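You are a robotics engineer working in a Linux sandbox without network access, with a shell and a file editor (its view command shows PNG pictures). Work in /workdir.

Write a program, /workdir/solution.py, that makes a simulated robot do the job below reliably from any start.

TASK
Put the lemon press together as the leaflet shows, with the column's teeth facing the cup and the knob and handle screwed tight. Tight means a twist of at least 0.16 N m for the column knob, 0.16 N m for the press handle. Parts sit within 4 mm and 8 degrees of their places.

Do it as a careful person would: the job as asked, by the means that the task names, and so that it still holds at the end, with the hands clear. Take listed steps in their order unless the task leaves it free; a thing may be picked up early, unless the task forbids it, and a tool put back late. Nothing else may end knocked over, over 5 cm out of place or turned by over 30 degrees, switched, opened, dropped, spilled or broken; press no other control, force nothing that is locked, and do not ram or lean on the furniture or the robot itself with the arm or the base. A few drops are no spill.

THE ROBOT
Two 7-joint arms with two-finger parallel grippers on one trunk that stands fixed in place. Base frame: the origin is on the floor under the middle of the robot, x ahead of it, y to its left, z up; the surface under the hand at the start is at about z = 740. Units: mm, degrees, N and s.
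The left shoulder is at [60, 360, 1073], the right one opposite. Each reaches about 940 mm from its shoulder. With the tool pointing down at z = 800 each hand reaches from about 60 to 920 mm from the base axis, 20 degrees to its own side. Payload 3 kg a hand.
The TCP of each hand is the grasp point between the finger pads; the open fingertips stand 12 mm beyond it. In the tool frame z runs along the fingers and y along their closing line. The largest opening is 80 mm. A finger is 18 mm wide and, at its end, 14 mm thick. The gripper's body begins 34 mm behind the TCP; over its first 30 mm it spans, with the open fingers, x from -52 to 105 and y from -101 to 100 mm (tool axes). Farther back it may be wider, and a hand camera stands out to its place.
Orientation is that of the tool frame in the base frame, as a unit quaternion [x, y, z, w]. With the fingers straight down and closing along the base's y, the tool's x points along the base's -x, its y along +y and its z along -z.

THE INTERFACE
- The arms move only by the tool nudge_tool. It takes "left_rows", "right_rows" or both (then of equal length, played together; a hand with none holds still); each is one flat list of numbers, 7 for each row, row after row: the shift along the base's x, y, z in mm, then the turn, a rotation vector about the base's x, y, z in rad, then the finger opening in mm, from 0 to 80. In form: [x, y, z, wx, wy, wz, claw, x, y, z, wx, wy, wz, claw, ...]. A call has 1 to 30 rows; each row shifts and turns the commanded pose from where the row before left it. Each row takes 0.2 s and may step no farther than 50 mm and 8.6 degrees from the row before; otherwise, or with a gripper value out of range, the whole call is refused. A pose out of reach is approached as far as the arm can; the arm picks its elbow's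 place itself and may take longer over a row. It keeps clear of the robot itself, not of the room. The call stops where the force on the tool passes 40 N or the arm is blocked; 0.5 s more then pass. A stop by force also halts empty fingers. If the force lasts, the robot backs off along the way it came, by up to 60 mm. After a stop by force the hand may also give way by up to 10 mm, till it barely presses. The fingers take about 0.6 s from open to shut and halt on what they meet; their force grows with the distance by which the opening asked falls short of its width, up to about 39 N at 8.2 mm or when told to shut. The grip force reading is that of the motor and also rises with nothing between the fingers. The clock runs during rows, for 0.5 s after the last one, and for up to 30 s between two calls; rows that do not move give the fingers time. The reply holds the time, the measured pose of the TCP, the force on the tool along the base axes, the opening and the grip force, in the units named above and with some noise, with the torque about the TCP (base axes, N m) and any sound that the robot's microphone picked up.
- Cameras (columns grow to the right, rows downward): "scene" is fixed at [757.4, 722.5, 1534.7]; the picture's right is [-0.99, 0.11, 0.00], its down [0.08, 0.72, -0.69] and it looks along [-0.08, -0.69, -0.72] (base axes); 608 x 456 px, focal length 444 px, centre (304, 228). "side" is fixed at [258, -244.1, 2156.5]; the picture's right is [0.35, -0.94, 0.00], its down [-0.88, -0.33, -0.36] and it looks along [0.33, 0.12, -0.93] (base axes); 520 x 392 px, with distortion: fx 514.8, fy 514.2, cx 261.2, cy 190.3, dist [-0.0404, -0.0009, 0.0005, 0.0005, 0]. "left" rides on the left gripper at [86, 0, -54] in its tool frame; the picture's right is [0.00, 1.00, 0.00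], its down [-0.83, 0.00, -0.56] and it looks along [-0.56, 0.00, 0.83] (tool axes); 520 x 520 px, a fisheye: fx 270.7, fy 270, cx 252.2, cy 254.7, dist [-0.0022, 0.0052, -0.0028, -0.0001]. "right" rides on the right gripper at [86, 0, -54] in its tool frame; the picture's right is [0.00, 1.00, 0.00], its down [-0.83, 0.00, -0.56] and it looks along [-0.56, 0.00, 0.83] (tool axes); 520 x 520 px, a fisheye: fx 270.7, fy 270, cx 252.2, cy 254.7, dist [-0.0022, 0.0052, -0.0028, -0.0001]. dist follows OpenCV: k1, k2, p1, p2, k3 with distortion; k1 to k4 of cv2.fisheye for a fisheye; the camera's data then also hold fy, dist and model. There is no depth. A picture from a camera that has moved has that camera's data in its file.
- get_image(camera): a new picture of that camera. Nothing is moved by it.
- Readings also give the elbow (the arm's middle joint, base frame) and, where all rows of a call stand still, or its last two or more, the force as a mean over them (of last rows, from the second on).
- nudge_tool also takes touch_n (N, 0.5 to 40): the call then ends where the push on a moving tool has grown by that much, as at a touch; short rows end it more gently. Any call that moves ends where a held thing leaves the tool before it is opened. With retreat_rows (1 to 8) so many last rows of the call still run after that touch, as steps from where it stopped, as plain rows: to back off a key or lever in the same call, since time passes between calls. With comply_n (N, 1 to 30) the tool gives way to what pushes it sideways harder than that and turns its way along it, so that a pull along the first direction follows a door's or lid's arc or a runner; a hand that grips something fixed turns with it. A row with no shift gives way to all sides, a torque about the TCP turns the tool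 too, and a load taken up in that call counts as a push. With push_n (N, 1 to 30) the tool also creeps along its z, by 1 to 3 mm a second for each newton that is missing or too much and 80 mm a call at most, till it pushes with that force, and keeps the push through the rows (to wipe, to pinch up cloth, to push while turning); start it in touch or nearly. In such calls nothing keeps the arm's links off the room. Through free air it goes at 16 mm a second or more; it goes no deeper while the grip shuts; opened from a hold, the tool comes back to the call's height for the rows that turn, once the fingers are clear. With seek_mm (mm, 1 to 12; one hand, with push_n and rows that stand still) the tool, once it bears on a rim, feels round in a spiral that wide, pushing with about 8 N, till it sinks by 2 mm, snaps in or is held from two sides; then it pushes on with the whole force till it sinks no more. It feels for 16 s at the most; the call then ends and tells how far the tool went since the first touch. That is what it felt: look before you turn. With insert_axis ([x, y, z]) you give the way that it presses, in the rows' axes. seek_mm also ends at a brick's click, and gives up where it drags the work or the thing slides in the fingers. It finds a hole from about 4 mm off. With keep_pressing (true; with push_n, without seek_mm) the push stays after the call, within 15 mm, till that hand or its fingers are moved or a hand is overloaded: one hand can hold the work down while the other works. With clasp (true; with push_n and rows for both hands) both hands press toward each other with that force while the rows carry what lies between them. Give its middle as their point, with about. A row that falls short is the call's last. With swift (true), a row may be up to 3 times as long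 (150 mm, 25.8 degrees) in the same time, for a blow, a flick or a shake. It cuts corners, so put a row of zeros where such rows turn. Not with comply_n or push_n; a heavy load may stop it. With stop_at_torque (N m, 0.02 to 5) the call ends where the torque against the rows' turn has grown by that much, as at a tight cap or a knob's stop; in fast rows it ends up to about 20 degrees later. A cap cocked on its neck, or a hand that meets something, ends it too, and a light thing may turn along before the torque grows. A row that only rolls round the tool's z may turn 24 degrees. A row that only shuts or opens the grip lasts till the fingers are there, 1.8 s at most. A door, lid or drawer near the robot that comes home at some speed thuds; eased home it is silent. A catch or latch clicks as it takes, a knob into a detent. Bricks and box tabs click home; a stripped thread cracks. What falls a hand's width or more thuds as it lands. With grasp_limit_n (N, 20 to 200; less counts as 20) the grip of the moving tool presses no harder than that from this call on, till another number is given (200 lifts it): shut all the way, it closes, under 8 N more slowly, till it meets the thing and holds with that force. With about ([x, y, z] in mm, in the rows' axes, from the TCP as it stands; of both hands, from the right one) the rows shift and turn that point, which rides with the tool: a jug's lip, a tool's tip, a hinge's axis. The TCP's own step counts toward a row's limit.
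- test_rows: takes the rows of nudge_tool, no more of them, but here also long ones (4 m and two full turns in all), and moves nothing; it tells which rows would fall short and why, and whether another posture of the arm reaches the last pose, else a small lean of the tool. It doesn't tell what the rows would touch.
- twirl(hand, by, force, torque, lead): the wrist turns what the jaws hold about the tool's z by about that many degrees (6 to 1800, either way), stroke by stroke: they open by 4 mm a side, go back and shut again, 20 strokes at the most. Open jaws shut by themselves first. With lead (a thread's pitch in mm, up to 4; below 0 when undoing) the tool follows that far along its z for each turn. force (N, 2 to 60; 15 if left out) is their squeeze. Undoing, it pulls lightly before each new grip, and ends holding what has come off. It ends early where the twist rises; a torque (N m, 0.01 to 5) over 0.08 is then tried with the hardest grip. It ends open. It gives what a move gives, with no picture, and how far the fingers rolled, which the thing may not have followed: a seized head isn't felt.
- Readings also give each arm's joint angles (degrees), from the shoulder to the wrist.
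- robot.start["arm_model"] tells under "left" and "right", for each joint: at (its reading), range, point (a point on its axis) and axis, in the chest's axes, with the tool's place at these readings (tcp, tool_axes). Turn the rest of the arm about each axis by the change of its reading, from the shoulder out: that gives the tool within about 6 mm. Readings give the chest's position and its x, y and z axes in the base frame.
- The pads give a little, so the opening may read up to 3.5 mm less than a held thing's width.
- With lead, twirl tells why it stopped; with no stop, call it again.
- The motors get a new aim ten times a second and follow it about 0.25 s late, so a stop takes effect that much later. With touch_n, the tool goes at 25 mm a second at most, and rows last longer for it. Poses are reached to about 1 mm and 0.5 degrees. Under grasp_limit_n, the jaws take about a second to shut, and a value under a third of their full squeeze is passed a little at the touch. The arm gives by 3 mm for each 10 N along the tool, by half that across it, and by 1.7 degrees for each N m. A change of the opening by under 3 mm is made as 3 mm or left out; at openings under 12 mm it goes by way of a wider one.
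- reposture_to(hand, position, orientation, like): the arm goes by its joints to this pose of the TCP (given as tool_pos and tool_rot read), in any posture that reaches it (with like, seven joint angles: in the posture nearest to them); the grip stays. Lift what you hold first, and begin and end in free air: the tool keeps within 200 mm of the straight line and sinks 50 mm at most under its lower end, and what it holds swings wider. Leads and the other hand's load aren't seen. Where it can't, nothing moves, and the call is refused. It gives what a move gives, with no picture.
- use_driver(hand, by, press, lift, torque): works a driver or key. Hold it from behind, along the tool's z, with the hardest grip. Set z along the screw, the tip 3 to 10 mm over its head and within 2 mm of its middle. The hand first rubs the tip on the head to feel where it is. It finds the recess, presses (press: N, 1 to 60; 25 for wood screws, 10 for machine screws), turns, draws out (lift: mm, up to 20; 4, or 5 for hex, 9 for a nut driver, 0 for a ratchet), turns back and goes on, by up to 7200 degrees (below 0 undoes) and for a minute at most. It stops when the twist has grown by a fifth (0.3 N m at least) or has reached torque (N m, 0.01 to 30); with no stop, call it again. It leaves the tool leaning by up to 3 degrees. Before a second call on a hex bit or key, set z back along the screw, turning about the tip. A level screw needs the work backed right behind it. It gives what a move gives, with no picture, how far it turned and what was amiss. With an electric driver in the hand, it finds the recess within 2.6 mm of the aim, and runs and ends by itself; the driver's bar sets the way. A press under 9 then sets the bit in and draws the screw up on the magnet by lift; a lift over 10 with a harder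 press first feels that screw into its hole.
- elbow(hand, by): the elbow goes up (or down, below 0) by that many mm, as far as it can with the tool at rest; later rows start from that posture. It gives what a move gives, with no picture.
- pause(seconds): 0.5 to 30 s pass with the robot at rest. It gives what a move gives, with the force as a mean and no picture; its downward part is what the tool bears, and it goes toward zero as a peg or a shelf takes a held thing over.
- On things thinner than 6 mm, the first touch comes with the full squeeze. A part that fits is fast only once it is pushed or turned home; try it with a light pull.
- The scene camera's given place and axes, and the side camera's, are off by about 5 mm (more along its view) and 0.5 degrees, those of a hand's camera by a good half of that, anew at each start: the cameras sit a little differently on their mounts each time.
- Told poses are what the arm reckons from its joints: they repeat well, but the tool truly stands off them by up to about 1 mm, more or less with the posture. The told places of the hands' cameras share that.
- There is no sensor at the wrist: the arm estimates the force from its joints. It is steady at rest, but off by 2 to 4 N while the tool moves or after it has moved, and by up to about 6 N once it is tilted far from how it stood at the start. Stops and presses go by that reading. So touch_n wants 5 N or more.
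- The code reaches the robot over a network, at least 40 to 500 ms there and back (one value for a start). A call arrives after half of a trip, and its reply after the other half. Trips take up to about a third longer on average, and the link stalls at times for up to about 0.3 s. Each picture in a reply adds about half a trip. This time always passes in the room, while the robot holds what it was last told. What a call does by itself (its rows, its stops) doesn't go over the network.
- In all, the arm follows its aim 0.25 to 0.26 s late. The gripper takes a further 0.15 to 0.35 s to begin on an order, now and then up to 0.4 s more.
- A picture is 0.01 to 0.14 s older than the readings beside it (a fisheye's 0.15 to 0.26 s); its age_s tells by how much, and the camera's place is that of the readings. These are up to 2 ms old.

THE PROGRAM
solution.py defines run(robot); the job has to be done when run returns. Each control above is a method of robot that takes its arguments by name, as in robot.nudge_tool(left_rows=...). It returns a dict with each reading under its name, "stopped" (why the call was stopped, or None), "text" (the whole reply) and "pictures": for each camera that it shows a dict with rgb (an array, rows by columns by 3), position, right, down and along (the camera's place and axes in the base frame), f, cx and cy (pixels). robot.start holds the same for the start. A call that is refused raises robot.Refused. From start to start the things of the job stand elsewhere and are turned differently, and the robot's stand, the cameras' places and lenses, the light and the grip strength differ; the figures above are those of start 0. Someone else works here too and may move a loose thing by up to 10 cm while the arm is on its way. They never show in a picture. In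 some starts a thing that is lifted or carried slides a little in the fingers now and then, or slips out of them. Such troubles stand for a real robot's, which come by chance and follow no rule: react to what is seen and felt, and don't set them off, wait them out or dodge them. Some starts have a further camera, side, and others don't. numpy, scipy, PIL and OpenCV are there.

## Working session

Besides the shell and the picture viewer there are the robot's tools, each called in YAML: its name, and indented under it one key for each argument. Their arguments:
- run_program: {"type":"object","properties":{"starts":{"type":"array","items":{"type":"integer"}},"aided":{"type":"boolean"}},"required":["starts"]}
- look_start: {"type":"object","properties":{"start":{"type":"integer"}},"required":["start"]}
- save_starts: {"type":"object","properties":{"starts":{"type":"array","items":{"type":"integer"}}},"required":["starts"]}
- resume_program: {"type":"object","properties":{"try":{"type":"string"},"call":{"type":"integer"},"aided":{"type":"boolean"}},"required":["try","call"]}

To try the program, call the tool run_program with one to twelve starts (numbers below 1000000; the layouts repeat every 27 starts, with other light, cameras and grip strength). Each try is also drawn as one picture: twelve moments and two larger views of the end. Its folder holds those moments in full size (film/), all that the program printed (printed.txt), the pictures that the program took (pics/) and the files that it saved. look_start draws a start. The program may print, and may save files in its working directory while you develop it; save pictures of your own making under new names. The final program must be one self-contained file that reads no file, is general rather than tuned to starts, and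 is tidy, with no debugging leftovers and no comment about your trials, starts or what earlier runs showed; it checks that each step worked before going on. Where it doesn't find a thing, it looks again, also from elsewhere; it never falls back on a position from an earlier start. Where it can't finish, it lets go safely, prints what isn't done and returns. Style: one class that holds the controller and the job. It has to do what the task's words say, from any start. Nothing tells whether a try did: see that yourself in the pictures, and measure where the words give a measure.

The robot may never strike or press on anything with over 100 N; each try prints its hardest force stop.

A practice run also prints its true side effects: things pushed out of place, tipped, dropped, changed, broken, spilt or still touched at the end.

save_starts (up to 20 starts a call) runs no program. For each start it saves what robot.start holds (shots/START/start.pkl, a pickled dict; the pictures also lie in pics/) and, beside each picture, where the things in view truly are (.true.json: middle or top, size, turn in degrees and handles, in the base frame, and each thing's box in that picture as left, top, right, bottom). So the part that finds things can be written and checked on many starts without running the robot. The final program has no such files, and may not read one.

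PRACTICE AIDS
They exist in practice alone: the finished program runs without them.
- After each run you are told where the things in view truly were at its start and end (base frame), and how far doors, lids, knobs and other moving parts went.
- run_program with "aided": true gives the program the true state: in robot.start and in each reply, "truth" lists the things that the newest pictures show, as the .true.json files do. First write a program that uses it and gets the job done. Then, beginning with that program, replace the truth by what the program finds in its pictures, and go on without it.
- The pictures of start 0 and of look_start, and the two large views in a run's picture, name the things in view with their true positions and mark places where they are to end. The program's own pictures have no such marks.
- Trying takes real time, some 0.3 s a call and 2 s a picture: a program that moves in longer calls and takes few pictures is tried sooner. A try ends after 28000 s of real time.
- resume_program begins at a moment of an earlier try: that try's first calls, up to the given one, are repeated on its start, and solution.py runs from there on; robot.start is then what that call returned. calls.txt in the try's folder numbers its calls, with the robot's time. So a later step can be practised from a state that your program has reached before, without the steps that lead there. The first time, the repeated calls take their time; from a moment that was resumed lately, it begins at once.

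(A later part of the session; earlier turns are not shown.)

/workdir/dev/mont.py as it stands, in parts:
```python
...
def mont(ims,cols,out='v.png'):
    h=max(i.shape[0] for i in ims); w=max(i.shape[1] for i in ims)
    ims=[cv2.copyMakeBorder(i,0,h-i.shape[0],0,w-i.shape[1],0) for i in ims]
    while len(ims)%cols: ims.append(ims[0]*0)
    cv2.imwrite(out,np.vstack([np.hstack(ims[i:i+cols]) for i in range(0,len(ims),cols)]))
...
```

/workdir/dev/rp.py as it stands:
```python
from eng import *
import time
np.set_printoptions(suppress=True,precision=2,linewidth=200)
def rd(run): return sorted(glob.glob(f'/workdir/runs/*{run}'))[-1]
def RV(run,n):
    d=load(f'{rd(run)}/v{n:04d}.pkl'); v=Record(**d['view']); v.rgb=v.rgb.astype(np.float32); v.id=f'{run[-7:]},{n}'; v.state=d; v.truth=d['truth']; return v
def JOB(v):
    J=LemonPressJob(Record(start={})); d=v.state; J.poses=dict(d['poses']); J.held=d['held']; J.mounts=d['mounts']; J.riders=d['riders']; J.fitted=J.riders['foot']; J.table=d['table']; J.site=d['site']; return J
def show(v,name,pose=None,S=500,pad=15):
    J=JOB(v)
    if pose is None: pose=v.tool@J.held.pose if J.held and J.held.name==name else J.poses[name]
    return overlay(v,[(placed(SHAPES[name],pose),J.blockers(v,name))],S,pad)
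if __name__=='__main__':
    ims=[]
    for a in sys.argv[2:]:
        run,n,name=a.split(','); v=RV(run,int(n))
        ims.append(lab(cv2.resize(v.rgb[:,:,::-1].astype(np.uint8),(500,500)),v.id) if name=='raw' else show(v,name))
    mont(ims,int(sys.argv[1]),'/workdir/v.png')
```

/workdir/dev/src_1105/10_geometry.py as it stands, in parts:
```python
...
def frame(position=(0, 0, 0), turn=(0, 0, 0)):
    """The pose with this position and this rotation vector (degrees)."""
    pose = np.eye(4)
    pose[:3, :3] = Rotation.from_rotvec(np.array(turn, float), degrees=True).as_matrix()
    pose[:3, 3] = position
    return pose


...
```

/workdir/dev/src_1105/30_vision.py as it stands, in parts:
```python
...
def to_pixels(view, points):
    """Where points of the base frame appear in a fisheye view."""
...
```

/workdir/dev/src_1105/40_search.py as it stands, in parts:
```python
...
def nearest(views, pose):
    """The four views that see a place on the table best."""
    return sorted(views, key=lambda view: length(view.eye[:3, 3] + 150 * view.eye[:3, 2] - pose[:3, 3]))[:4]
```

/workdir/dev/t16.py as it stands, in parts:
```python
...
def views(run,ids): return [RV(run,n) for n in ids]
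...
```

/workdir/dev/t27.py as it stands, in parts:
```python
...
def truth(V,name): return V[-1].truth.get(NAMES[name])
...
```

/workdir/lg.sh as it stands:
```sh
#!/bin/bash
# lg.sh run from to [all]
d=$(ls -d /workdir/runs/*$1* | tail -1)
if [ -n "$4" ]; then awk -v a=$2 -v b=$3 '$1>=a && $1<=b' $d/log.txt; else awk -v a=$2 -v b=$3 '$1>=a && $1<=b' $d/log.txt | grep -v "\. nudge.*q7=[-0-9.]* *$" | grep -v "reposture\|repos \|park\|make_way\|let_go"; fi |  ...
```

```bash
cd /workdir && W=200 ./lg.sh 056_start177 95 140 all | grep -v "fit m" | grep -E "carry_out <|locate|!!|search|STOP|nudge" | head -44; W=200 ./lg.sh 056_start177 300 420 | grep -v "fit m" | grep -E "carry_out <|!!|search|next_plan|hindr|feasible|locate (arm|spring|knob)" | head -40
```

```text
 95 202.8 . nudge l (868.6,132.3,794.8 y4.7 t35.9) g62.1/0 F[0.5, 0.3, 2.1] T[0.09, 0.15, 0.12] q7=47.2 {'touch_n': 8} 
 96 203.9 . nudge l (869.3,131.4,796.0 y4.1 t35.9) g62.1/0 F[0.1, 0.3, 1.8] T[0.19, -0.08, 0.11] q7=46.5 
 97 205.0 . nudge l (868.4,132.1,795.7 y4.1 t35.9) g62.1/0 F[-0.2, 0.1, 1.3] T[0.12, -0.05, 0.14] q7=46.6 
 98 207.0 . nudge l (868.3,132.0,795.7 y4.3 t35.9) g39.9/22 F[-0.7, 0.3, 1.3] T[-0.19, 0.05, -0.32] q7=46.8 
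 99 208.7 . nudge l (869.2,132.6,812.0 y4.3 t35.6) g39.9/22 F[-0.9, -0.5, -14.9] T[0.07, 0.17, -0.02] q7=45.8 
 100 208.7 locate_held [v100] = None inhand [34. 0.1 43.9] world(867.1,132.7,756.5 y94.4 t1.6) ERR(3.9,0.1,15.0 y0) truetilt 7 z738.0
 101 211.1 . nudge l (868.6,132.2,869.8 y4.2 t35.6) g39.9/22 F[0.3, -0.9, -18.4] T[0.21, 0.28, 0.17] q7=43.7 
 102 216.0 . nudge l (698.6,66.0,818.1 y-129.8 t36.3) g39.9/22 F[2.0, 1.1, -15.0] T[0.07, -0.08, 0.34] q7=-99.6 
 103 217.1 . nudge l (700.9,67.1,814.4 y-130.1 t36.1) g39.9/22 F[-0.2, 4.0, -12.5] T[-0.07, -0.05, 0.25] q7=-100.1 
 104 217.1 locate_held [v104] = None inhand [38.4 -0.1 50.1] world(701.8,68.3,751.3 y-40.6 t0.7) ERR(-0.2,0.5,10.7 y-1) truetilt 0 z740.0
 105 218.6 . nudge l (701.1,67.3,814.0 y-130.1 t36.1) g39.9/22 F[-2.9, 5.8, 3.9] T[0.02, -0.11, 0.45] q7=-100.2 
 106 219.8 . nudge l (701.6,67.2,813.2 y-130.3 t36.0) g39.9/21 F[-3.3, 4.3, -10.5] T[-0.19, 0.0, 0.09] q7=-100.5 {'touch_n': 24} STOP row 3 (left hand): the force on the tool passed its limit at 40 N 
 108 221.5 locate_held [v108] = None inhand [43.9 -0.1 57.9] world(702.7,68.4,740.6 y-40.8 t0.5) ERR(-0.5,0.6,0.1 y-1) truetilt 0 z740.0
 109 223.3 . nudge l (701.7,67.2,813.2 y-130.3 t36.0) g39.9/22 F[-1.4, 1.4, -14.8] T[-0.22, -0.15, 0.32] q7=-100.5 
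 110 225.0 . nudge l (701.9,67.4,813.1 y-130.3 t36.0) g41.1/0 F[-1.7, 2.3, -1.2] T[0.02, -0.23, 0.3] q7=-100.5 
 111 226.0 . nudge l (701.8,67.3,813.0 y-130.3 t36.0) g48.9/0 F[-1.7, 2.2, -1.3] T[0.01, -0.22, 0.29] q7=-100.5 
 112 227.9 . nudge l (701.7,67.0,857.8 y-130.3 t35.9) g48.9/0 F[-0.9, 1.3, -1.8] T[-0.11, 0.11, 0.2] q7=-99.0 
 113 229.4 . nudge l (662.6,99.1,857.1 y-130.3 t36.0) g48.9/0 F[-1.9, 0.9, -0.7] T[0.02, -0.01, 0.19] q7=-98.0 
 115 231.5 . nudge l (740.8,34.2,858.1 y-130.4 t36.0) g48.9/0 F[-1.4, 1.5, -1.7] T[0.01, 0.03, 0.21] q7=-102.9 
 117 234.4 . nudge l (738.2,35.5,1030.0 y-130.1 t36.0) g48.9/0 F[-1.4, 0.9, -0.6] T[0.01, -0.07, 0.25] q7=-98.7 
 118 238.8 locate foot [v114 v116] [1.50 1.50 2 2] 16 = 0.57 (702.3,67.5,741.2 y-40.9 t0.7) ERR(-1.3,-1.0,-0.3 y-1) truetilt 0 z740.0
 119 238.8 > carry_out <cup left cost 0.0 goal(656.4,14.4,752.5 y-40.9 t0.7) hold(-0.0,0.0,40.0 y-75.0 t0.0)>
 120 244.2 . nudge l (802.1,470.2,834.8 y-74.9 t0.2) g77.1/0 F[-1.4, 0.5, 0.2] T[0.03, -0.18, 0.07] q7=-82.5 
 122 244.2 locate cup [v122] [4 0.30 0.30 3] 20 = 0.69 (802.7,472.0,740.6 y0.0 t0.1) ERR(0.7,-0.0,0.6 y-58) truetilt 0 z740.0
 123 246.4 . nudge l (803.1,472.5,811.5 y-74.9 t0.2) g77.1/0 F[-0.2, 0.4, 0.2] T[-0.16, -0.14, 0.23] q7=-82.7 
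 124 247.5 . nudge l (802.7,471.5,810.8 y-75.4 t0.7) g77.1/0 F[-0.4, 0.7, 0.1] T[-0.04, -0.11, 0.29] q7=-83.6 
 125 248.6 . nudge l (802.8,472.7,810.3 y-74.9 t0.2) g77.1/0 F[-0.7, 0.6, 0.3] T[0.0, 0.04, 0.17] q7=-82.7 
 126 250.7 . nudge l (802.7,471.9,780.6 y-74.9 t0.2) g77.1/0 F[-0.6, 0.8, 0.9] T[-0.04, -0.2, 0.26] q7=-82.6 {'touch_n': 8} 
 127 252.5 . nudge l (802.4,471.9,780.6 y-75.0 t0.5) g54.9/22 F[-0.6, 0.5, -0.1] T[0.03, 0.02, 0.26] q7=-82.9 
 128 254.2 . nudge l (802.7,471.8,802.8 y-75.0 t0.5) g54.6/22 F[-0.7, 1.2, -2.2] T[-0.04, -0.16, 0.03] q7=-82.8 
 129 254.2 locate_held [v129] = None inhand [ 0.8 0.2 39.2] world(802.5,472.4,763.6 y0.0 t0.1) ERR(-0.4,0.3,0.6 y-58) truetilt 0 z763.0
 130 256.8 . nudge l (802.4,471.8,910.4 y-75.0 t0.3) g54.6/22 F[-1.0, 2.0, -2.1] T[-0.05, -0.24, 0.0] q7=-82.8 
 131 262.5 . nudge l (610.2,35.2,838.2 y-115.7 t0.4) g54.6/22 F[-1.4, 0.6, -0.8] T[-0.02, -0.03, 0.03] q7=-76.6 
 133 264.9 . nudge l (701.1,-8.8,863.0 y-116.1 t0.7) g11.4/0 F[-1.4, 0.6, 0.0] T[-0.14, -0.11, 0.13] q7=-79.8 STOP row 7 (left hand): the held thing left the tool; the commanded pose is now the measur
 135 267.5 . nudge l (701.1,-8.6,862.9 y-116.1 t0.7) g0.0/17 F[-1.1, 0.6, -0.2] T[-0.08, -0.12, 0.09] q7=-79.8 
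 136 268.4 . nudge l (701.1,-8.6,863.0 y-116.1 t0.7) g0.0/17 F[-1.0, 0.6, -0.3] T[-0.07, -0.11, 0.08] q7=-79.8 
 137 269.9 . nudge l (701.1,-8.6,863.0 y-116.1 t0.7) g63.0/0 F[-1.1, 0.7, -0.3] T[-0.08, -0.13, 0.08] q7=-79.8 
 138 271.8 . nudge l (701.0,-8.2,908.0 y-116.1 t0.7) g63.0/0 F[-1.7, 1.1, -0.9] T[-0.04, -0.09, 0.02] q7=-80.1 
 138 271.8 !! the cup slipped out of the fingers
 139 273.5 . nudge l (700.8,-9.4,1029.6 y-116.1 t0.7) g63.0/0 F[0.0, 1.7, 0.8] T[-0.29, -0.03, 0.05] q7=-81.2 
 301 535.8 hindrances arm = [] 
 302 535.8 feasible [<arm left cost 1.1 goal(702.3,68.3,836.0 y-40.4 t0.2) hold(39.6,-80.6,14.0 y-105.0 t0.0)> = <arm left cost 1.1 goal(702.3,68.3,836.0 y-40.4 t0.2) hold(39.6,-80.6,14.0 y-105.0 t0.0
 302 535.8 next_plan = <arm left cost 1.1 goal(702.3,68.3,836.0 y-40.4 t0.2) hold(39.6,-80.6,14.0 y-105.0 t0.0)> 
 302 535.8 > carry_out <arm left cost 1.1 goal(702.3,68.3,836.0 y-40.4 t0.2) hold(39.6,-80.6,14.0 y-105.0 t0.0)>
 305 540.5 locate arm [v305] [4 0.30 0.30 3] 20 = 0.77 (621.4,271.2,740.5 y101.4 t0.3) ERR(-0.5,0.1,0.4 y0) truetilt 0 z740.0
 318 561.0 !! the arm slipped out of the fingers
 352 615.7 locate spring [v345 v347 v328 v350] [6 0.30 0.01 4] 18 = 0.64 (647.8,152.7,740.4 y0.0 t0.0) ERR(-0.2,0.7,1.9 y21) truetilt 0 z740.0
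 352 615.7 locate knob [v345 v347 v328 v350] [6 0.30 0.01 4] 18 = 0.73 (591.9,116.1,740.4 y-0.0 t0.0) ERR(-0.1,1.1,0.4 y21) truetilt 0 z740.0
 352 615.7 locate arm [v345 v322 v328 v347] [2 0.30 0.01 2] 4 = 0.73 (615.2,203.9,745.2 y21.5 t10.9) ERR(-0.5,0.1,5.1 y-0) truetilt 11 z736.0
 352 615.7 search arm [arr arr] [v322 v324 v326 v328 v334 v337 v340 v343] = None (615.2,203.9,745.2 y21.5 t10.9) ERR(-0.5,0.1,5.1 y-0) truetilt 11 z736.0 cpu102
 352 615.7 feasible [] = None 
 352 615.7 hindrances arm = [spring] 
 352 615.7 feasible [] = None 
 352 615.7 feasible [] = None 
 352 615.7 feasible [] = None 
 352 615.7 next_plan = None cpu9
 384 695.9 locate spring [v377 v379 v360 v382] [6 0.30 0.01 4] 18 = 0.64 (648.0,153.1,740.3 y0.0 t0.0) ERR(0.0,1.1,1.8 y21) truetilt 0 z740.0
 384 695.9 locate knob [v377 v379 v360 v382] [6 0.30 0.01 4] 18 = 0.72 (591.8,116.4,740.4 y-0.0 t0.0) ERR(-0.2,1.3,0.4 y21) truetilt 0 z740.0
 384 695.9 locate arm [v377 v360 v379 v354] [2 0.30 0.01 2] 4 = 0.69 (614.6,204.4,746.0 y21.8 t10.6) ERR(-0.9,0.5,6.0 y-0) truetilt 11 z736.0
 384 695.9 search arm [arr arr] [v354 v356 v358 v360 v366 v369 v372 v375] = None (614.6,204.4,746.0 y21.8 t10.6) ERR(-0.9,0.5,6.0 y-0) truetilt 11 z736.0 cpu95
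 384 695.9 feasible [] = None 
 384 695.9 hindrances arm = [spring] 
 384 695.9 feasible [] = None 
 384 695.9 feasible [] = None 
 384 695.9 feasible [] = None 
 384 695.9 next_plan = None cpu10
 417 780.8 locate spring [v410 v412 v392 v386] [6 0.30 0.01 4] 18 = 0.66 (648.0,152.3,740.3 y0.0 t0.0) ERR(-0.0,0.3,1.8 y21) truetilt 0 z740.0
 417 780.8 locate knob [v410 v412 v415 v392] [6 0.30 0.01 4] 18 = 0.77 (591.8,115.8,740.4 y-0.0 t0.0) ERR(-0.2,0.8,0.4 y21) truetilt 0 z740.0
 417 780.8 locate arm [v410 v386 v412 v392] [2 0.30 0.01 2] 4 = 0.73 (615.7,203.9,744.7 y21.3 t10.9) ERR(-0.3,0.0,4.5 y-1) truetilt 11 z736.0
 417 780.8 search arm [arr arr] [v386 v388 v390 v392 v398 v401 v405 v408] = None (615.7,203.9,744.7 y21.3 t10.9) ERR(-0.3,0.0,4.5 y-1) truetilt 11 z736.0 cpu99
 417 780.8 feasible [] = None 
 417 780.8 hindrances arm = [spring] 
 417 780.8 feasible [] = None 
 417 780.8 feasible [] = None 
 417 780.8 feasible [] = None 
 417 780.8 next_plan = None cpu9
```

```bash
cd /workdir/dev && export OMP_NUM_THREADS=1 && ls ../runs/056_start177/v03[2-5]*.pkl | tr '\n' ' ' | sed 's/..\/runs\/056_start177\///g'; cat > t87.py <<'E'
from t16 import *
run='056_start177'
ids=[int(x[-8:-4]) for x in sorted(glob.glob(rd(run)+'/v*.pkl'))]
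V=views(run,[i for i in ids if 318<i<352]); c=frame((635,161,760)); ims=[]
print(V[-1].truth['ring arm'],V[-1].truth['return spring'])
for v in list(nearest(V,c))+V[-2:]:
    px=to_pixels(v,np.array([[635.,161,760]]))[0]; S=450; k=S/200
    ims.append(lab(cv2.warpAffine(np.ascontiguousarray(v.rgb[:,:,::-1]).astype(np.uint8),np.array([[k,0,S/2-k*px[0]],[0,k,S/2-k*px[1]]]),(S,S),flags=cv2.INTER_CUBIC),v.id))
mont(ims,3,'/workdir/v.png')
E
python3 t87.py
```

```text
v0322.pkl v0324.pkl v0326.pkl v0328.pkl v0334.pkl v0337.pkl v0340.pkl v0343.pkl v0345.pkl v0347.pkl v0350.pkl v0354.pkl v0356.pkl v0358.pkl {'name': 'ring arm', 'centre': [635.0, 161.0, 764.0], 'size': [92.0, 134.0, 26.0], 'yaw': 22.0, 'tilt': 11, 'foot_top_z': [736.0, 791.0]} {'name': 'return spring', 'centre': [648.0, 152.0, 758.0], 'size': [36.0, 36.0, 36.0], 'yaw': -21.0, 'tilt': 0, 'foot_top_z': [740.0, 776.0]}
```

View /workdir/v.png

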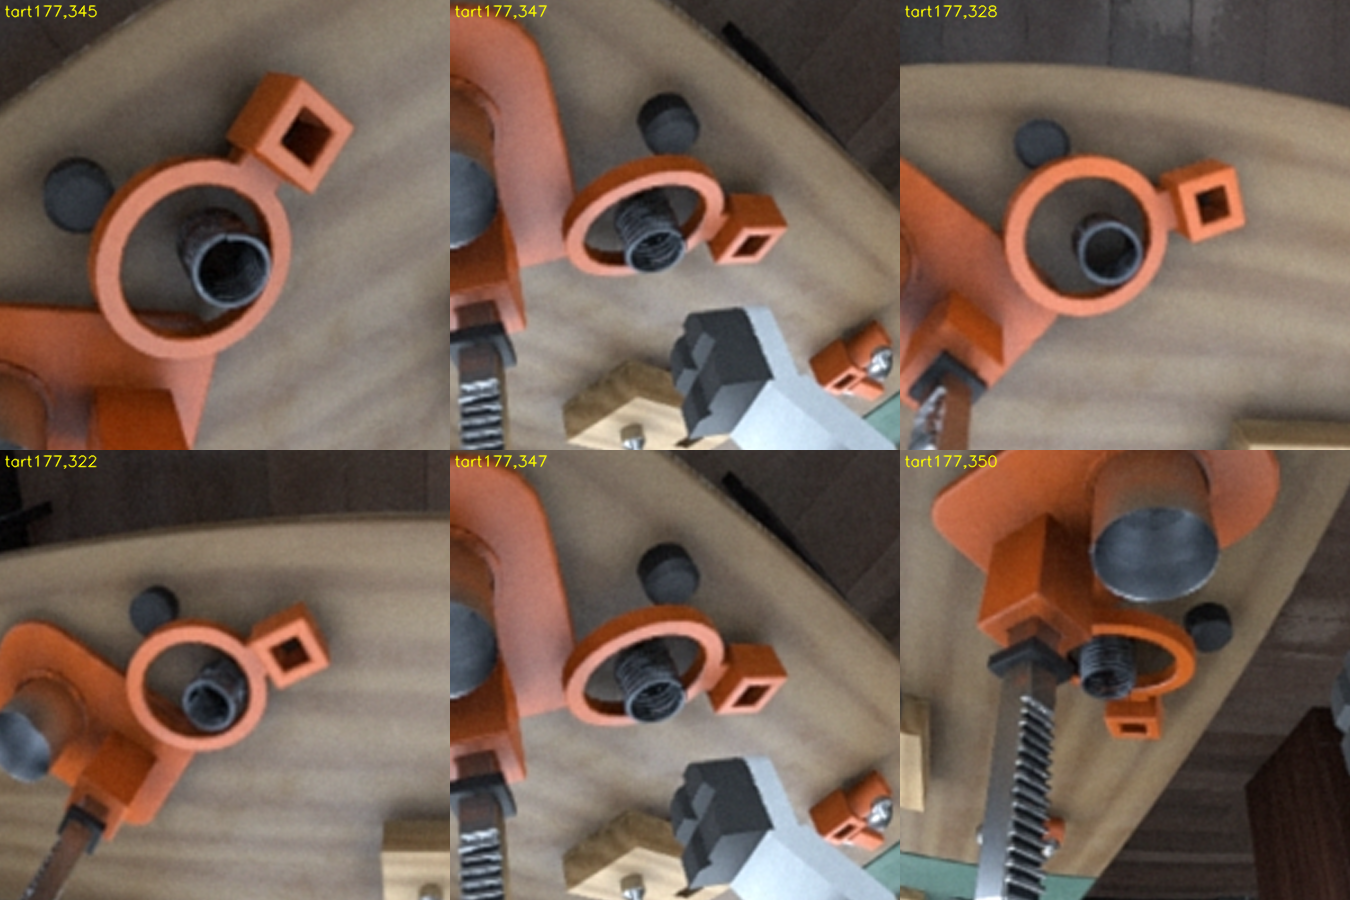

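```bash
cd /workdir && grep -n "def apply" -A4 src/10_geometry.py; grep -n "opening\|\.width\|body_points" src/*.py
```

```text
44:def apply(poses, points):
45-    return points @ np.swapaxes(poses[..., :3, :3], -1, -2) + poses[..., None, :3, 3]
46-
47-
48-def turn_of(matrix):
src/50_plan.py:60:def body_points(hand, tools, gap):
src/50_plan.py:146:    return Record(width=width, opening=min(80, width + 22), holds=np.array([*holds, *spares]), base=base, entry=entry,
src/60_job.py:48:        if self.held and self.readings[self.held.hand + "_finger_gap"] < PARTS[self.held.name].width / 2:
src/60_job.py:102:        groups, floor = list(body_points(hand, poses, self.gaps[hand])), TABLE + 45
src/60_job.py:460:        groups = body_points(hand, picks[usable], spec.opening)
src/60_job.py:488:            cost = cost[best] + crowding(body_points(hand, puts[best], spec.width + 8), heights)
src/60_job.py:644:        self.gaps[hand] = spec.opening
src/60_job.py:659:        if abs(self.readings[hand + "_finger_gap"] - spec.width) > 4:
src/60_job.py:660:            self.set_gap(hand, spec.opening)
src/60_job.py:726:        self.release(hand, max(self.readings[hand + "_finger_gap"], PARTS[name].width) + 9)
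src/60_job.py:754:            self.release(hand, spec.width + 12)
```

```bash
cd /workdir; ls; wc -l src/*; cat mk.sh; diff -r src dev/src_1105 && echo same
```

```text
__pycache__
at.sh
dev
lg.sh
mk.sh
mx.sh
pics
runs
shots
solution.py
src
start0
tab.txt
tools_tab.py
v.png
v2.png
v3.png
  150 src/10_geometry.py
   74 src/20_shapes.py
    5 src/25_consts.py
  193 src/30_vision.py
  103 src/40_search.py
  242 src/50_plan.py
  835 src/60_job.py
 1602 total
#!/bin/bash
cd /workdir; cat src/*.py > solution.py
[ "$1" = final ] || cat dev/hook.py >> solution.py
python3 -m py_compile solution.py && wc solution.py
same
```

```bash
cd /workdir; cat src/25_consts.py; cat src/50_plan.py
```

```text
IMAGE_CIRCLE = 290
CREASE = math.cos(math.radians(50))
CLEAR_EDGE = 0.18
ORANGENESS = 0.25
TOOTH_PITCH = 6.0

# ---------------------------------------------------------------- reach and room

SHOULDERS = dict(left=np.array([60, 360, 1073]), right=np.array([60, -360, 1073]))
SIDE = dict(left=1, right=-1)
UPPER_ARM, FOREARM, ELBOW_WIDTH = 327, 393, 85
STRETCHED = 27                                                  # the elbow's reading at full reach
MARGINS = ((20, 12, 0.7), (12, 6, 2.0), (4, -2, np.inf))      # sideways, upward, and the cost of coming nearer
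HAND_POINTS = cloud(HAND, 14)[0]
HAND_CORNERS = np.array([(106, 0, -40), (106, 0, -82), (-53, 0, -34), (0, 102, -34), (0, -102, -34)])
FINGERTIPS = np.array([(x, y, 12) for x in (-9, 9) for y in (-30, 30)])
BOWL = cloud(turned(PAPER, [(0, -60), (34, -50), (53, -28), (60, 0), (0, 0)], sides=12), 22)[0]


def posture(hand, tools):
    """The arm with its elbow up: the wrist's centre, its span from the shoulder, its bend, and its roll off centre."""
    axis = tools[..., :3, 2]
    flange = tools[..., :3, 3] - 207 * axis
    back = SHOULDERS[hand] - flange
    back = unit(back - axis * dot(back, axis)[..., None])
    wrist = flange + 88 * back
    span, line = length(SHOULDERS[hand] - wrist), unit(SHOULDERS[hand] - wrist)
    cosine = np.minimum((span ** 2 + FOREARM ** 2 - UPPER_ARM ** 2) / (2 * span * FOREARM), 1)[..., None]
    forearm = cosine * line + np.sqrt(1 - cosine ** 2) * unit([0, 0, 1] - line * line[..., 2:])
    bend = np.degrees(np.arctan2(dot(forearm, back), -dot(forearm, axis)))
    roll = np.degrees(np.arctan2(dot(back, tools[..., :3, 1]), dot(back, tools[..., :3, 0])))
    return Record(wrist=wrist, span=span, forearm=forearm, inward=SIDE[hand] * np.cross(back, axis), bend=bend,
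                  roll=wrapped(roll + 45 * SIDE[hand]))


def strain(hand, tools):
    """A cost that grows as the arm nears the end of its reach, of its wrist's bend or of its roll."""
    arm = posture(hand, tools)
    shares = np.array([ramp(arm.span, 665, 716), ramp(arm.bend, 20, -12), ramp(abs(arm.roll), 100, 152)])
    return np.where(shares.max(0) < 1, np.tensordot([3, 2, 2], shares ** 2, 1), np.inf)


def alike(poses, other):
    """1 for the poses that are turned as the other is, down to 0 for those 45 degrees off."""
    return ramp(np.sum(poses[..., :3, :3] * other[:3, :3], (-2, -1)), 2.4, 3)


def lowest(poses, points):
    return (poses[..., 2, :3] @ points.T).min(-1) + poses[..., 2, 3]


def reach_cost(hand, tools, rise):
    """The cost of coming down to these poses from a little higher up."""
    cost = (strain(hand, tools) + strain(hand, shifted(tools, z=rise))) * 0.7 + lean_of(tools) / 40
    return np.where(lowest(tools, HAND_CORNERS) > TABLE + 2, cost, np.inf)


def forearm_points(hand, tools):
    """The underside of the wrist and the forearm, with the elbow up. They bulge towards the robot's middle."""
    arm = posture(hand, tools)
    return np.concatenate([(arm.wrist + along * arm.forearm + aside * arm.inward)[..., None, :] + BOWL
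                           for along, aside in ((0, 0), (0, 72), (80, 70), (160, 45), (240, 0))], -2)


def body_points(hand, tools, gap):
    """Points on the fingers, on the hand and on the forearm."""
    return apply(tools, cloud(both_fingers(FINGER, gap), 6)[0]), apply(tools, HAND_POINTS), forearm_points(hand, tools)


def height_map(poses):
    heights = np.zeros(GRID.shape[:2], np.float32)
    for name, pose in poses.items():
        points = apply(pose, CLOUDS[name])
        np.maximum.at(heights, cells_of(points), points[:, 2].astype(np.float32))
    return heights


def widened(heights, margin):
    return cv2.dilate(heights, cv2.getStructuringElement(cv2.MORPH_ELLIPSE, (2 * round(margin / CELL) + 1,) * 2))


def covered(poses, margin):
    """The cells that these things cover, or come within a margin of."""
    return widened(height_map(poses), margin) > 0


def lies_on(name, others, poses):
    own, under = (height_map({thing: poses[thing] for thing in things}) for things in ([name], others))
    return np.sum((own > under) & (under > 0)) > 3


def crowding(groups, heights):
    """A cost for each pose that grows as its groups of points come near the things of a height map."""
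    cost = 0.0
    limits = [np.maximum(widened(heights, sideways) + upward, TABLE + 1) for sideways, upward, _ in MARGINS]
    for points in groups:
        cells = cells_of(points)
        for limit, (*_, price) in zip(limits, MARGINS):
            cost = cost + np.where(np.any(points[..., 2] < limit[cells], -1), price, 0)
    return cost


def room_about(points, taken):
    """For each group of points, how far it keeps from the cells that are taken."""
    return cv2.distanceTransform((~taken).astype(np.uint8), cv2.DIST_L2, 5)[cells_of(points)].min(-1) * CELL


def lattice(xs, ys, yaws):
    return np.array([standing(x, y, TABLE, yaw) for x in xs for y in ys for yaw in yaws])


def between(hand, start, goal, step, turn_step=7.0):
    """Evenly spaced poses from start to goal, turning the way round that the wrist allows."""
    roll = posture(hand, goal).roll - posture(hand, start).roll
    yaw = roll + wrapped(yaw_of(goal @ inverse(start)) - roll)
    rest = turn_of(inverse(frame(turn=(0, 0, yaw)) @ start) @ goal)
    shift = (goal - start)[:3, 3]
    count = max(1, math.ceil(length(shift) / step), math.ceil((abs(yaw) + length(rest)) / turn_step))
    shares = np.linspace(0, 1, count + 1)
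    way = np.array([frame(turn=(0, 0, share * yaw)) @ start @ frame(turn=share * rest) for share in shares])
    way[:, :3, 3] = start[:3, 3] + shares[:, None] * shift
    return way


def rows_along(way, gap):
    steps = [[*(b - a)[:3, 3], *np.radians(turn_of(b @ inverse(a))), gap] for a, b in zip(way, way[1:])]
    return [float(number) for step in steps for number in step]


# ---------------------------------------------------------------- the parts, in the leaflet's order

def grasps(point, yaws, most, least=0):
    """Tool poses in a part's frame: at this point, with these yaws, leaning so far about the fingers' closing line."""
    return np.array([standing(*point, yaw) @ DOWN @ frame(turn=(0, lean, 0))
                     for yaw in yaws for lean in range(-most, most + 1, 12) if abs(lean) >= least])


def on_axis(yaws, *spans):
    """The same at several heights, each with its span of leans. Those of 72 degrees and more suit a lying part."""
    return np.concatenate([grasps((0, 0, height), yaws, most, least) for height, least, most in spans])


def part(width, holds, base=None, seat=(0, 0, 0), entry=0, slack=3, is_round=False, let_go=0, touch=7, spares=(),
         price=5):
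    """How a part is handled.

    It is gripped across its width, in a spare hold only at a price, and lowered onto its base. The seat is its place in
    the foot's frame. Entry and let_go are heights over the seat: where it meets its base, and where the hand is done
    lowering it, within slack.
    """
    return Record(width=width, opening=min(80, width + 22), holds=np.array([*holds, *spares]), base=base, entry=entry,
                  prices=np.repeat([0, price], [len(holds), len(spares)]), seat=frame(seat), slack=slack,
                  touch=touch, is_round=is_round, let_go=let_go)


ANY_YAW, SQUARE, ALONG, ACROSS = range(0, 360, 15), range(0, 360, 90), (0, 180), (90, 270)
ON_THE_RING = np.concatenate([standing(0, -70, 0, yaw) @ grasps((41, 0, 14), ACROSS, 24)
                              for yaw in range(-210, 31, 15)])
ON_THE_RIM = np.concatenate([spin(yaw) @ grasps((37, 0, 42), ACROSS, 48) for yaw in range(45, 316, 9)])
ON_THE_KNOB = np.concatenate([on_axis(ANY_YAW, (16, 0, 60), (9, 72, 120)),
                              grasps((0, 0, 8), ANY_YAW, 0) @ frame(turn=(0, 152, 0)) @ frame((0, 0, -7))])
PARTS = dict(
    foot=part(39.6, grasps((0, 0, 55), ALONG, 36), touch=24, spares=grasps((0, 0, 55), ACROSS, 36)),
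    cup=part(54.5, on_axis(ANY_YAW, (40, 0, 72), (26, 72, 120), (12, 120, 180)), "foot", (0, -70, 12), 4, 2, True),
    column=part(17.8, on_axis(SQUARE, (176, 0, 72), (110, 72, 120), (55, 84, 108)), "foot", (0, 0, 12), 60),
    arm=part(10, ON_THE_RING, "column", (0, 0, 95), 119, 5),
    funnel=part(10.5, grasps((54, 0, 46), ALONG, 48), "arm", (0, -70, 72), 35, 5, spares=ON_THE_RIM),
    strainer=part(36, grasps((0, 0, 24), ANY_YAW, 48), "funnel", (0, -70, 110), 12, 5, True),
    spring=part(35, on_axis(ANY_YAW, (33, 36, 72), (18, 84, 120)), "column", (0, 0, 122), 92, 25, True, 4,
                spares=grasps((0, 0, 33), ANY_YAW, 24), price=3.5),
    head=part(17.8, grasps((0, -36, 37), ACROSS, 48), "column", (0, 0, 157), 57, 6),
    knob=part(29.5, ON_THE_KNOB, "column", (0, 0, 202), 12, 2.6, True, 8),
    handle=part(25.2, on_axis(ANY_YAW, (100, 0, 72), (80, 72, 120)), "head", (41, 0, 192), 12, 2.5, True, 5.5))
STEPS = list(PARTS)
SCREWED = ("knob", "handle")
PLASTIC = ("foot", "arm", "head")
SELF_RIGHTING = ("cup", "spring", "knob")                       # squat enough to stand up when let go aslant
DETOUR = {**dict.fromkeys(PARTS, 12.0), "column": 25.0}         # the cost of setting a part down on the way
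HARD, TOO_HARD = 7.0, 13.0                                      # costs of a grasp
FOOTPRINT = cloud(box(ORANGE, -60, 60, -130, 40, 0, 1), 14)[0]
LEDGES = dict(foot=14, block=36)                                # the heights at which a part may land on these
JOLTED = dict(                                                  # how a part may lie off its seat after a jolt
    funnel=[spin(yaw) for yaw in (-40, -27, -14, 14, 27, 40)],
    strainer=[spin(yaw) @ pose for yaw in range(0, 360, 24) for pose in (
        frame((-4, 0, 6), (0, 14, 0)), frame((12, 0, 11)), frame((20, 0, 11)), frame((28, 0, 11)),
        *(frame((0, 0, 24.5), (0, tilt, 0)) @ frame((0, 0, -18)) for tilt in (15, 26, 37)))])


def spins(name, pitch):
    """The turns about its own axis that leave a part as it is."""
    return np.array([spin(yaw) for yaw in range(0, 360 if PARTS[name].is_round else 1, pitch)])


def grounded(name, pose):
    """A part that is turned like this pose, on z = 0 and with its middle over the origin."""
    points = apply(pose, CLOUDS[name])
    return shifted(pose, *-points[:, :2].mean(0), -points[:, 2].min())


def rests(name):
    """The ways in which a part may rest: upright, or on any side of its hull that is under its middle."""
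    middle = CLOUDS[name].mean(0)
    planes = ConvexHull(SHAPES[name].faces.reshape(-1, 3)).equations
    downs, heights = planes[:, :3], -planes @ [*middle, 1]
    overhang = ((middle + downs * heights[:, None]) @ downs.T + planes[:, 3]).max(1)
    found = [np.array([0, 0, -1.0])]
    for down in downs[[index for index in np.argsort(heights) if overhang[index] < 0.3]]:
        down = np.array([length(down[:2]), 0, down[2]]) if PARTS[name].is_round else down
        if max(dot(down, other) for other in found) < 0.9:
            found.append(down)
    turns = [Rotation.align_vectors([[0, 0, -1]], [down])[0] for down in found[1:]]
    return [np.eye(4)] + [grounded(name, frame(turn=turn.as_rotvec(degrees=True))) for turn in turns]


def propped_rests(name):
    """The ways in which it may rest on something low: wholly, or with one side."""
    tilts = [frame(turn=(0, tilt, 0)) for tilt in (-20, 20)]
    tilts += [] if PARTS[name].is_round else [frame(turn=(tilt, 0, 0)) for tilt in (-20, 20)]
    return [pose for rest in rests(name)
            for pose in (shifted(rest, z=6), *(grounded(name, tilt @ rest) for tilt in tilts))]


def stances(name, pose):
    """The ways in which a part may be set down: upright and, if it has fallen over, also part of the way up."""
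    tilt = tilt_of(pose)
    if tilt < 45:
        return np.eye(4)[None]
    if tilt > 170 and name in SELF_RIGHTING:                    # on its head, it can be tipped to any side
        return np.array([grounded(name, frame(turn=(0, left, 0)) @ turn)
                         for left in (105, 90) for turn in spins(name, 30)])
    lying = spin(-math.degrees(math.atan2(pose[1, 2], pose[0, 2]))) @ pose
    tilts = (105, 90, 28) if name in SELF_RIGHTING else (90,) if name in IN_BLOCK else (tilt,)
    return np.array([np.eye(4)] + [grounded(name, frame(turn=(0, left - tilt, 0)) @ lying) for left in tilts])


def seat_of(name, poses):
    """Where a part belongs, going by the pose of its base."""
    spec = PARTS[name]
    return poses[spec.base] @ inverse(PARTS[spec.base].seat) @ spec.seat


def without(poses, *names):
    return {name: pose for name, pose in poses.items() if name not in names}


def cheapest(plans, at_most):
    return min([at_most] + [plan.cost for plan in plans[:1]])
```

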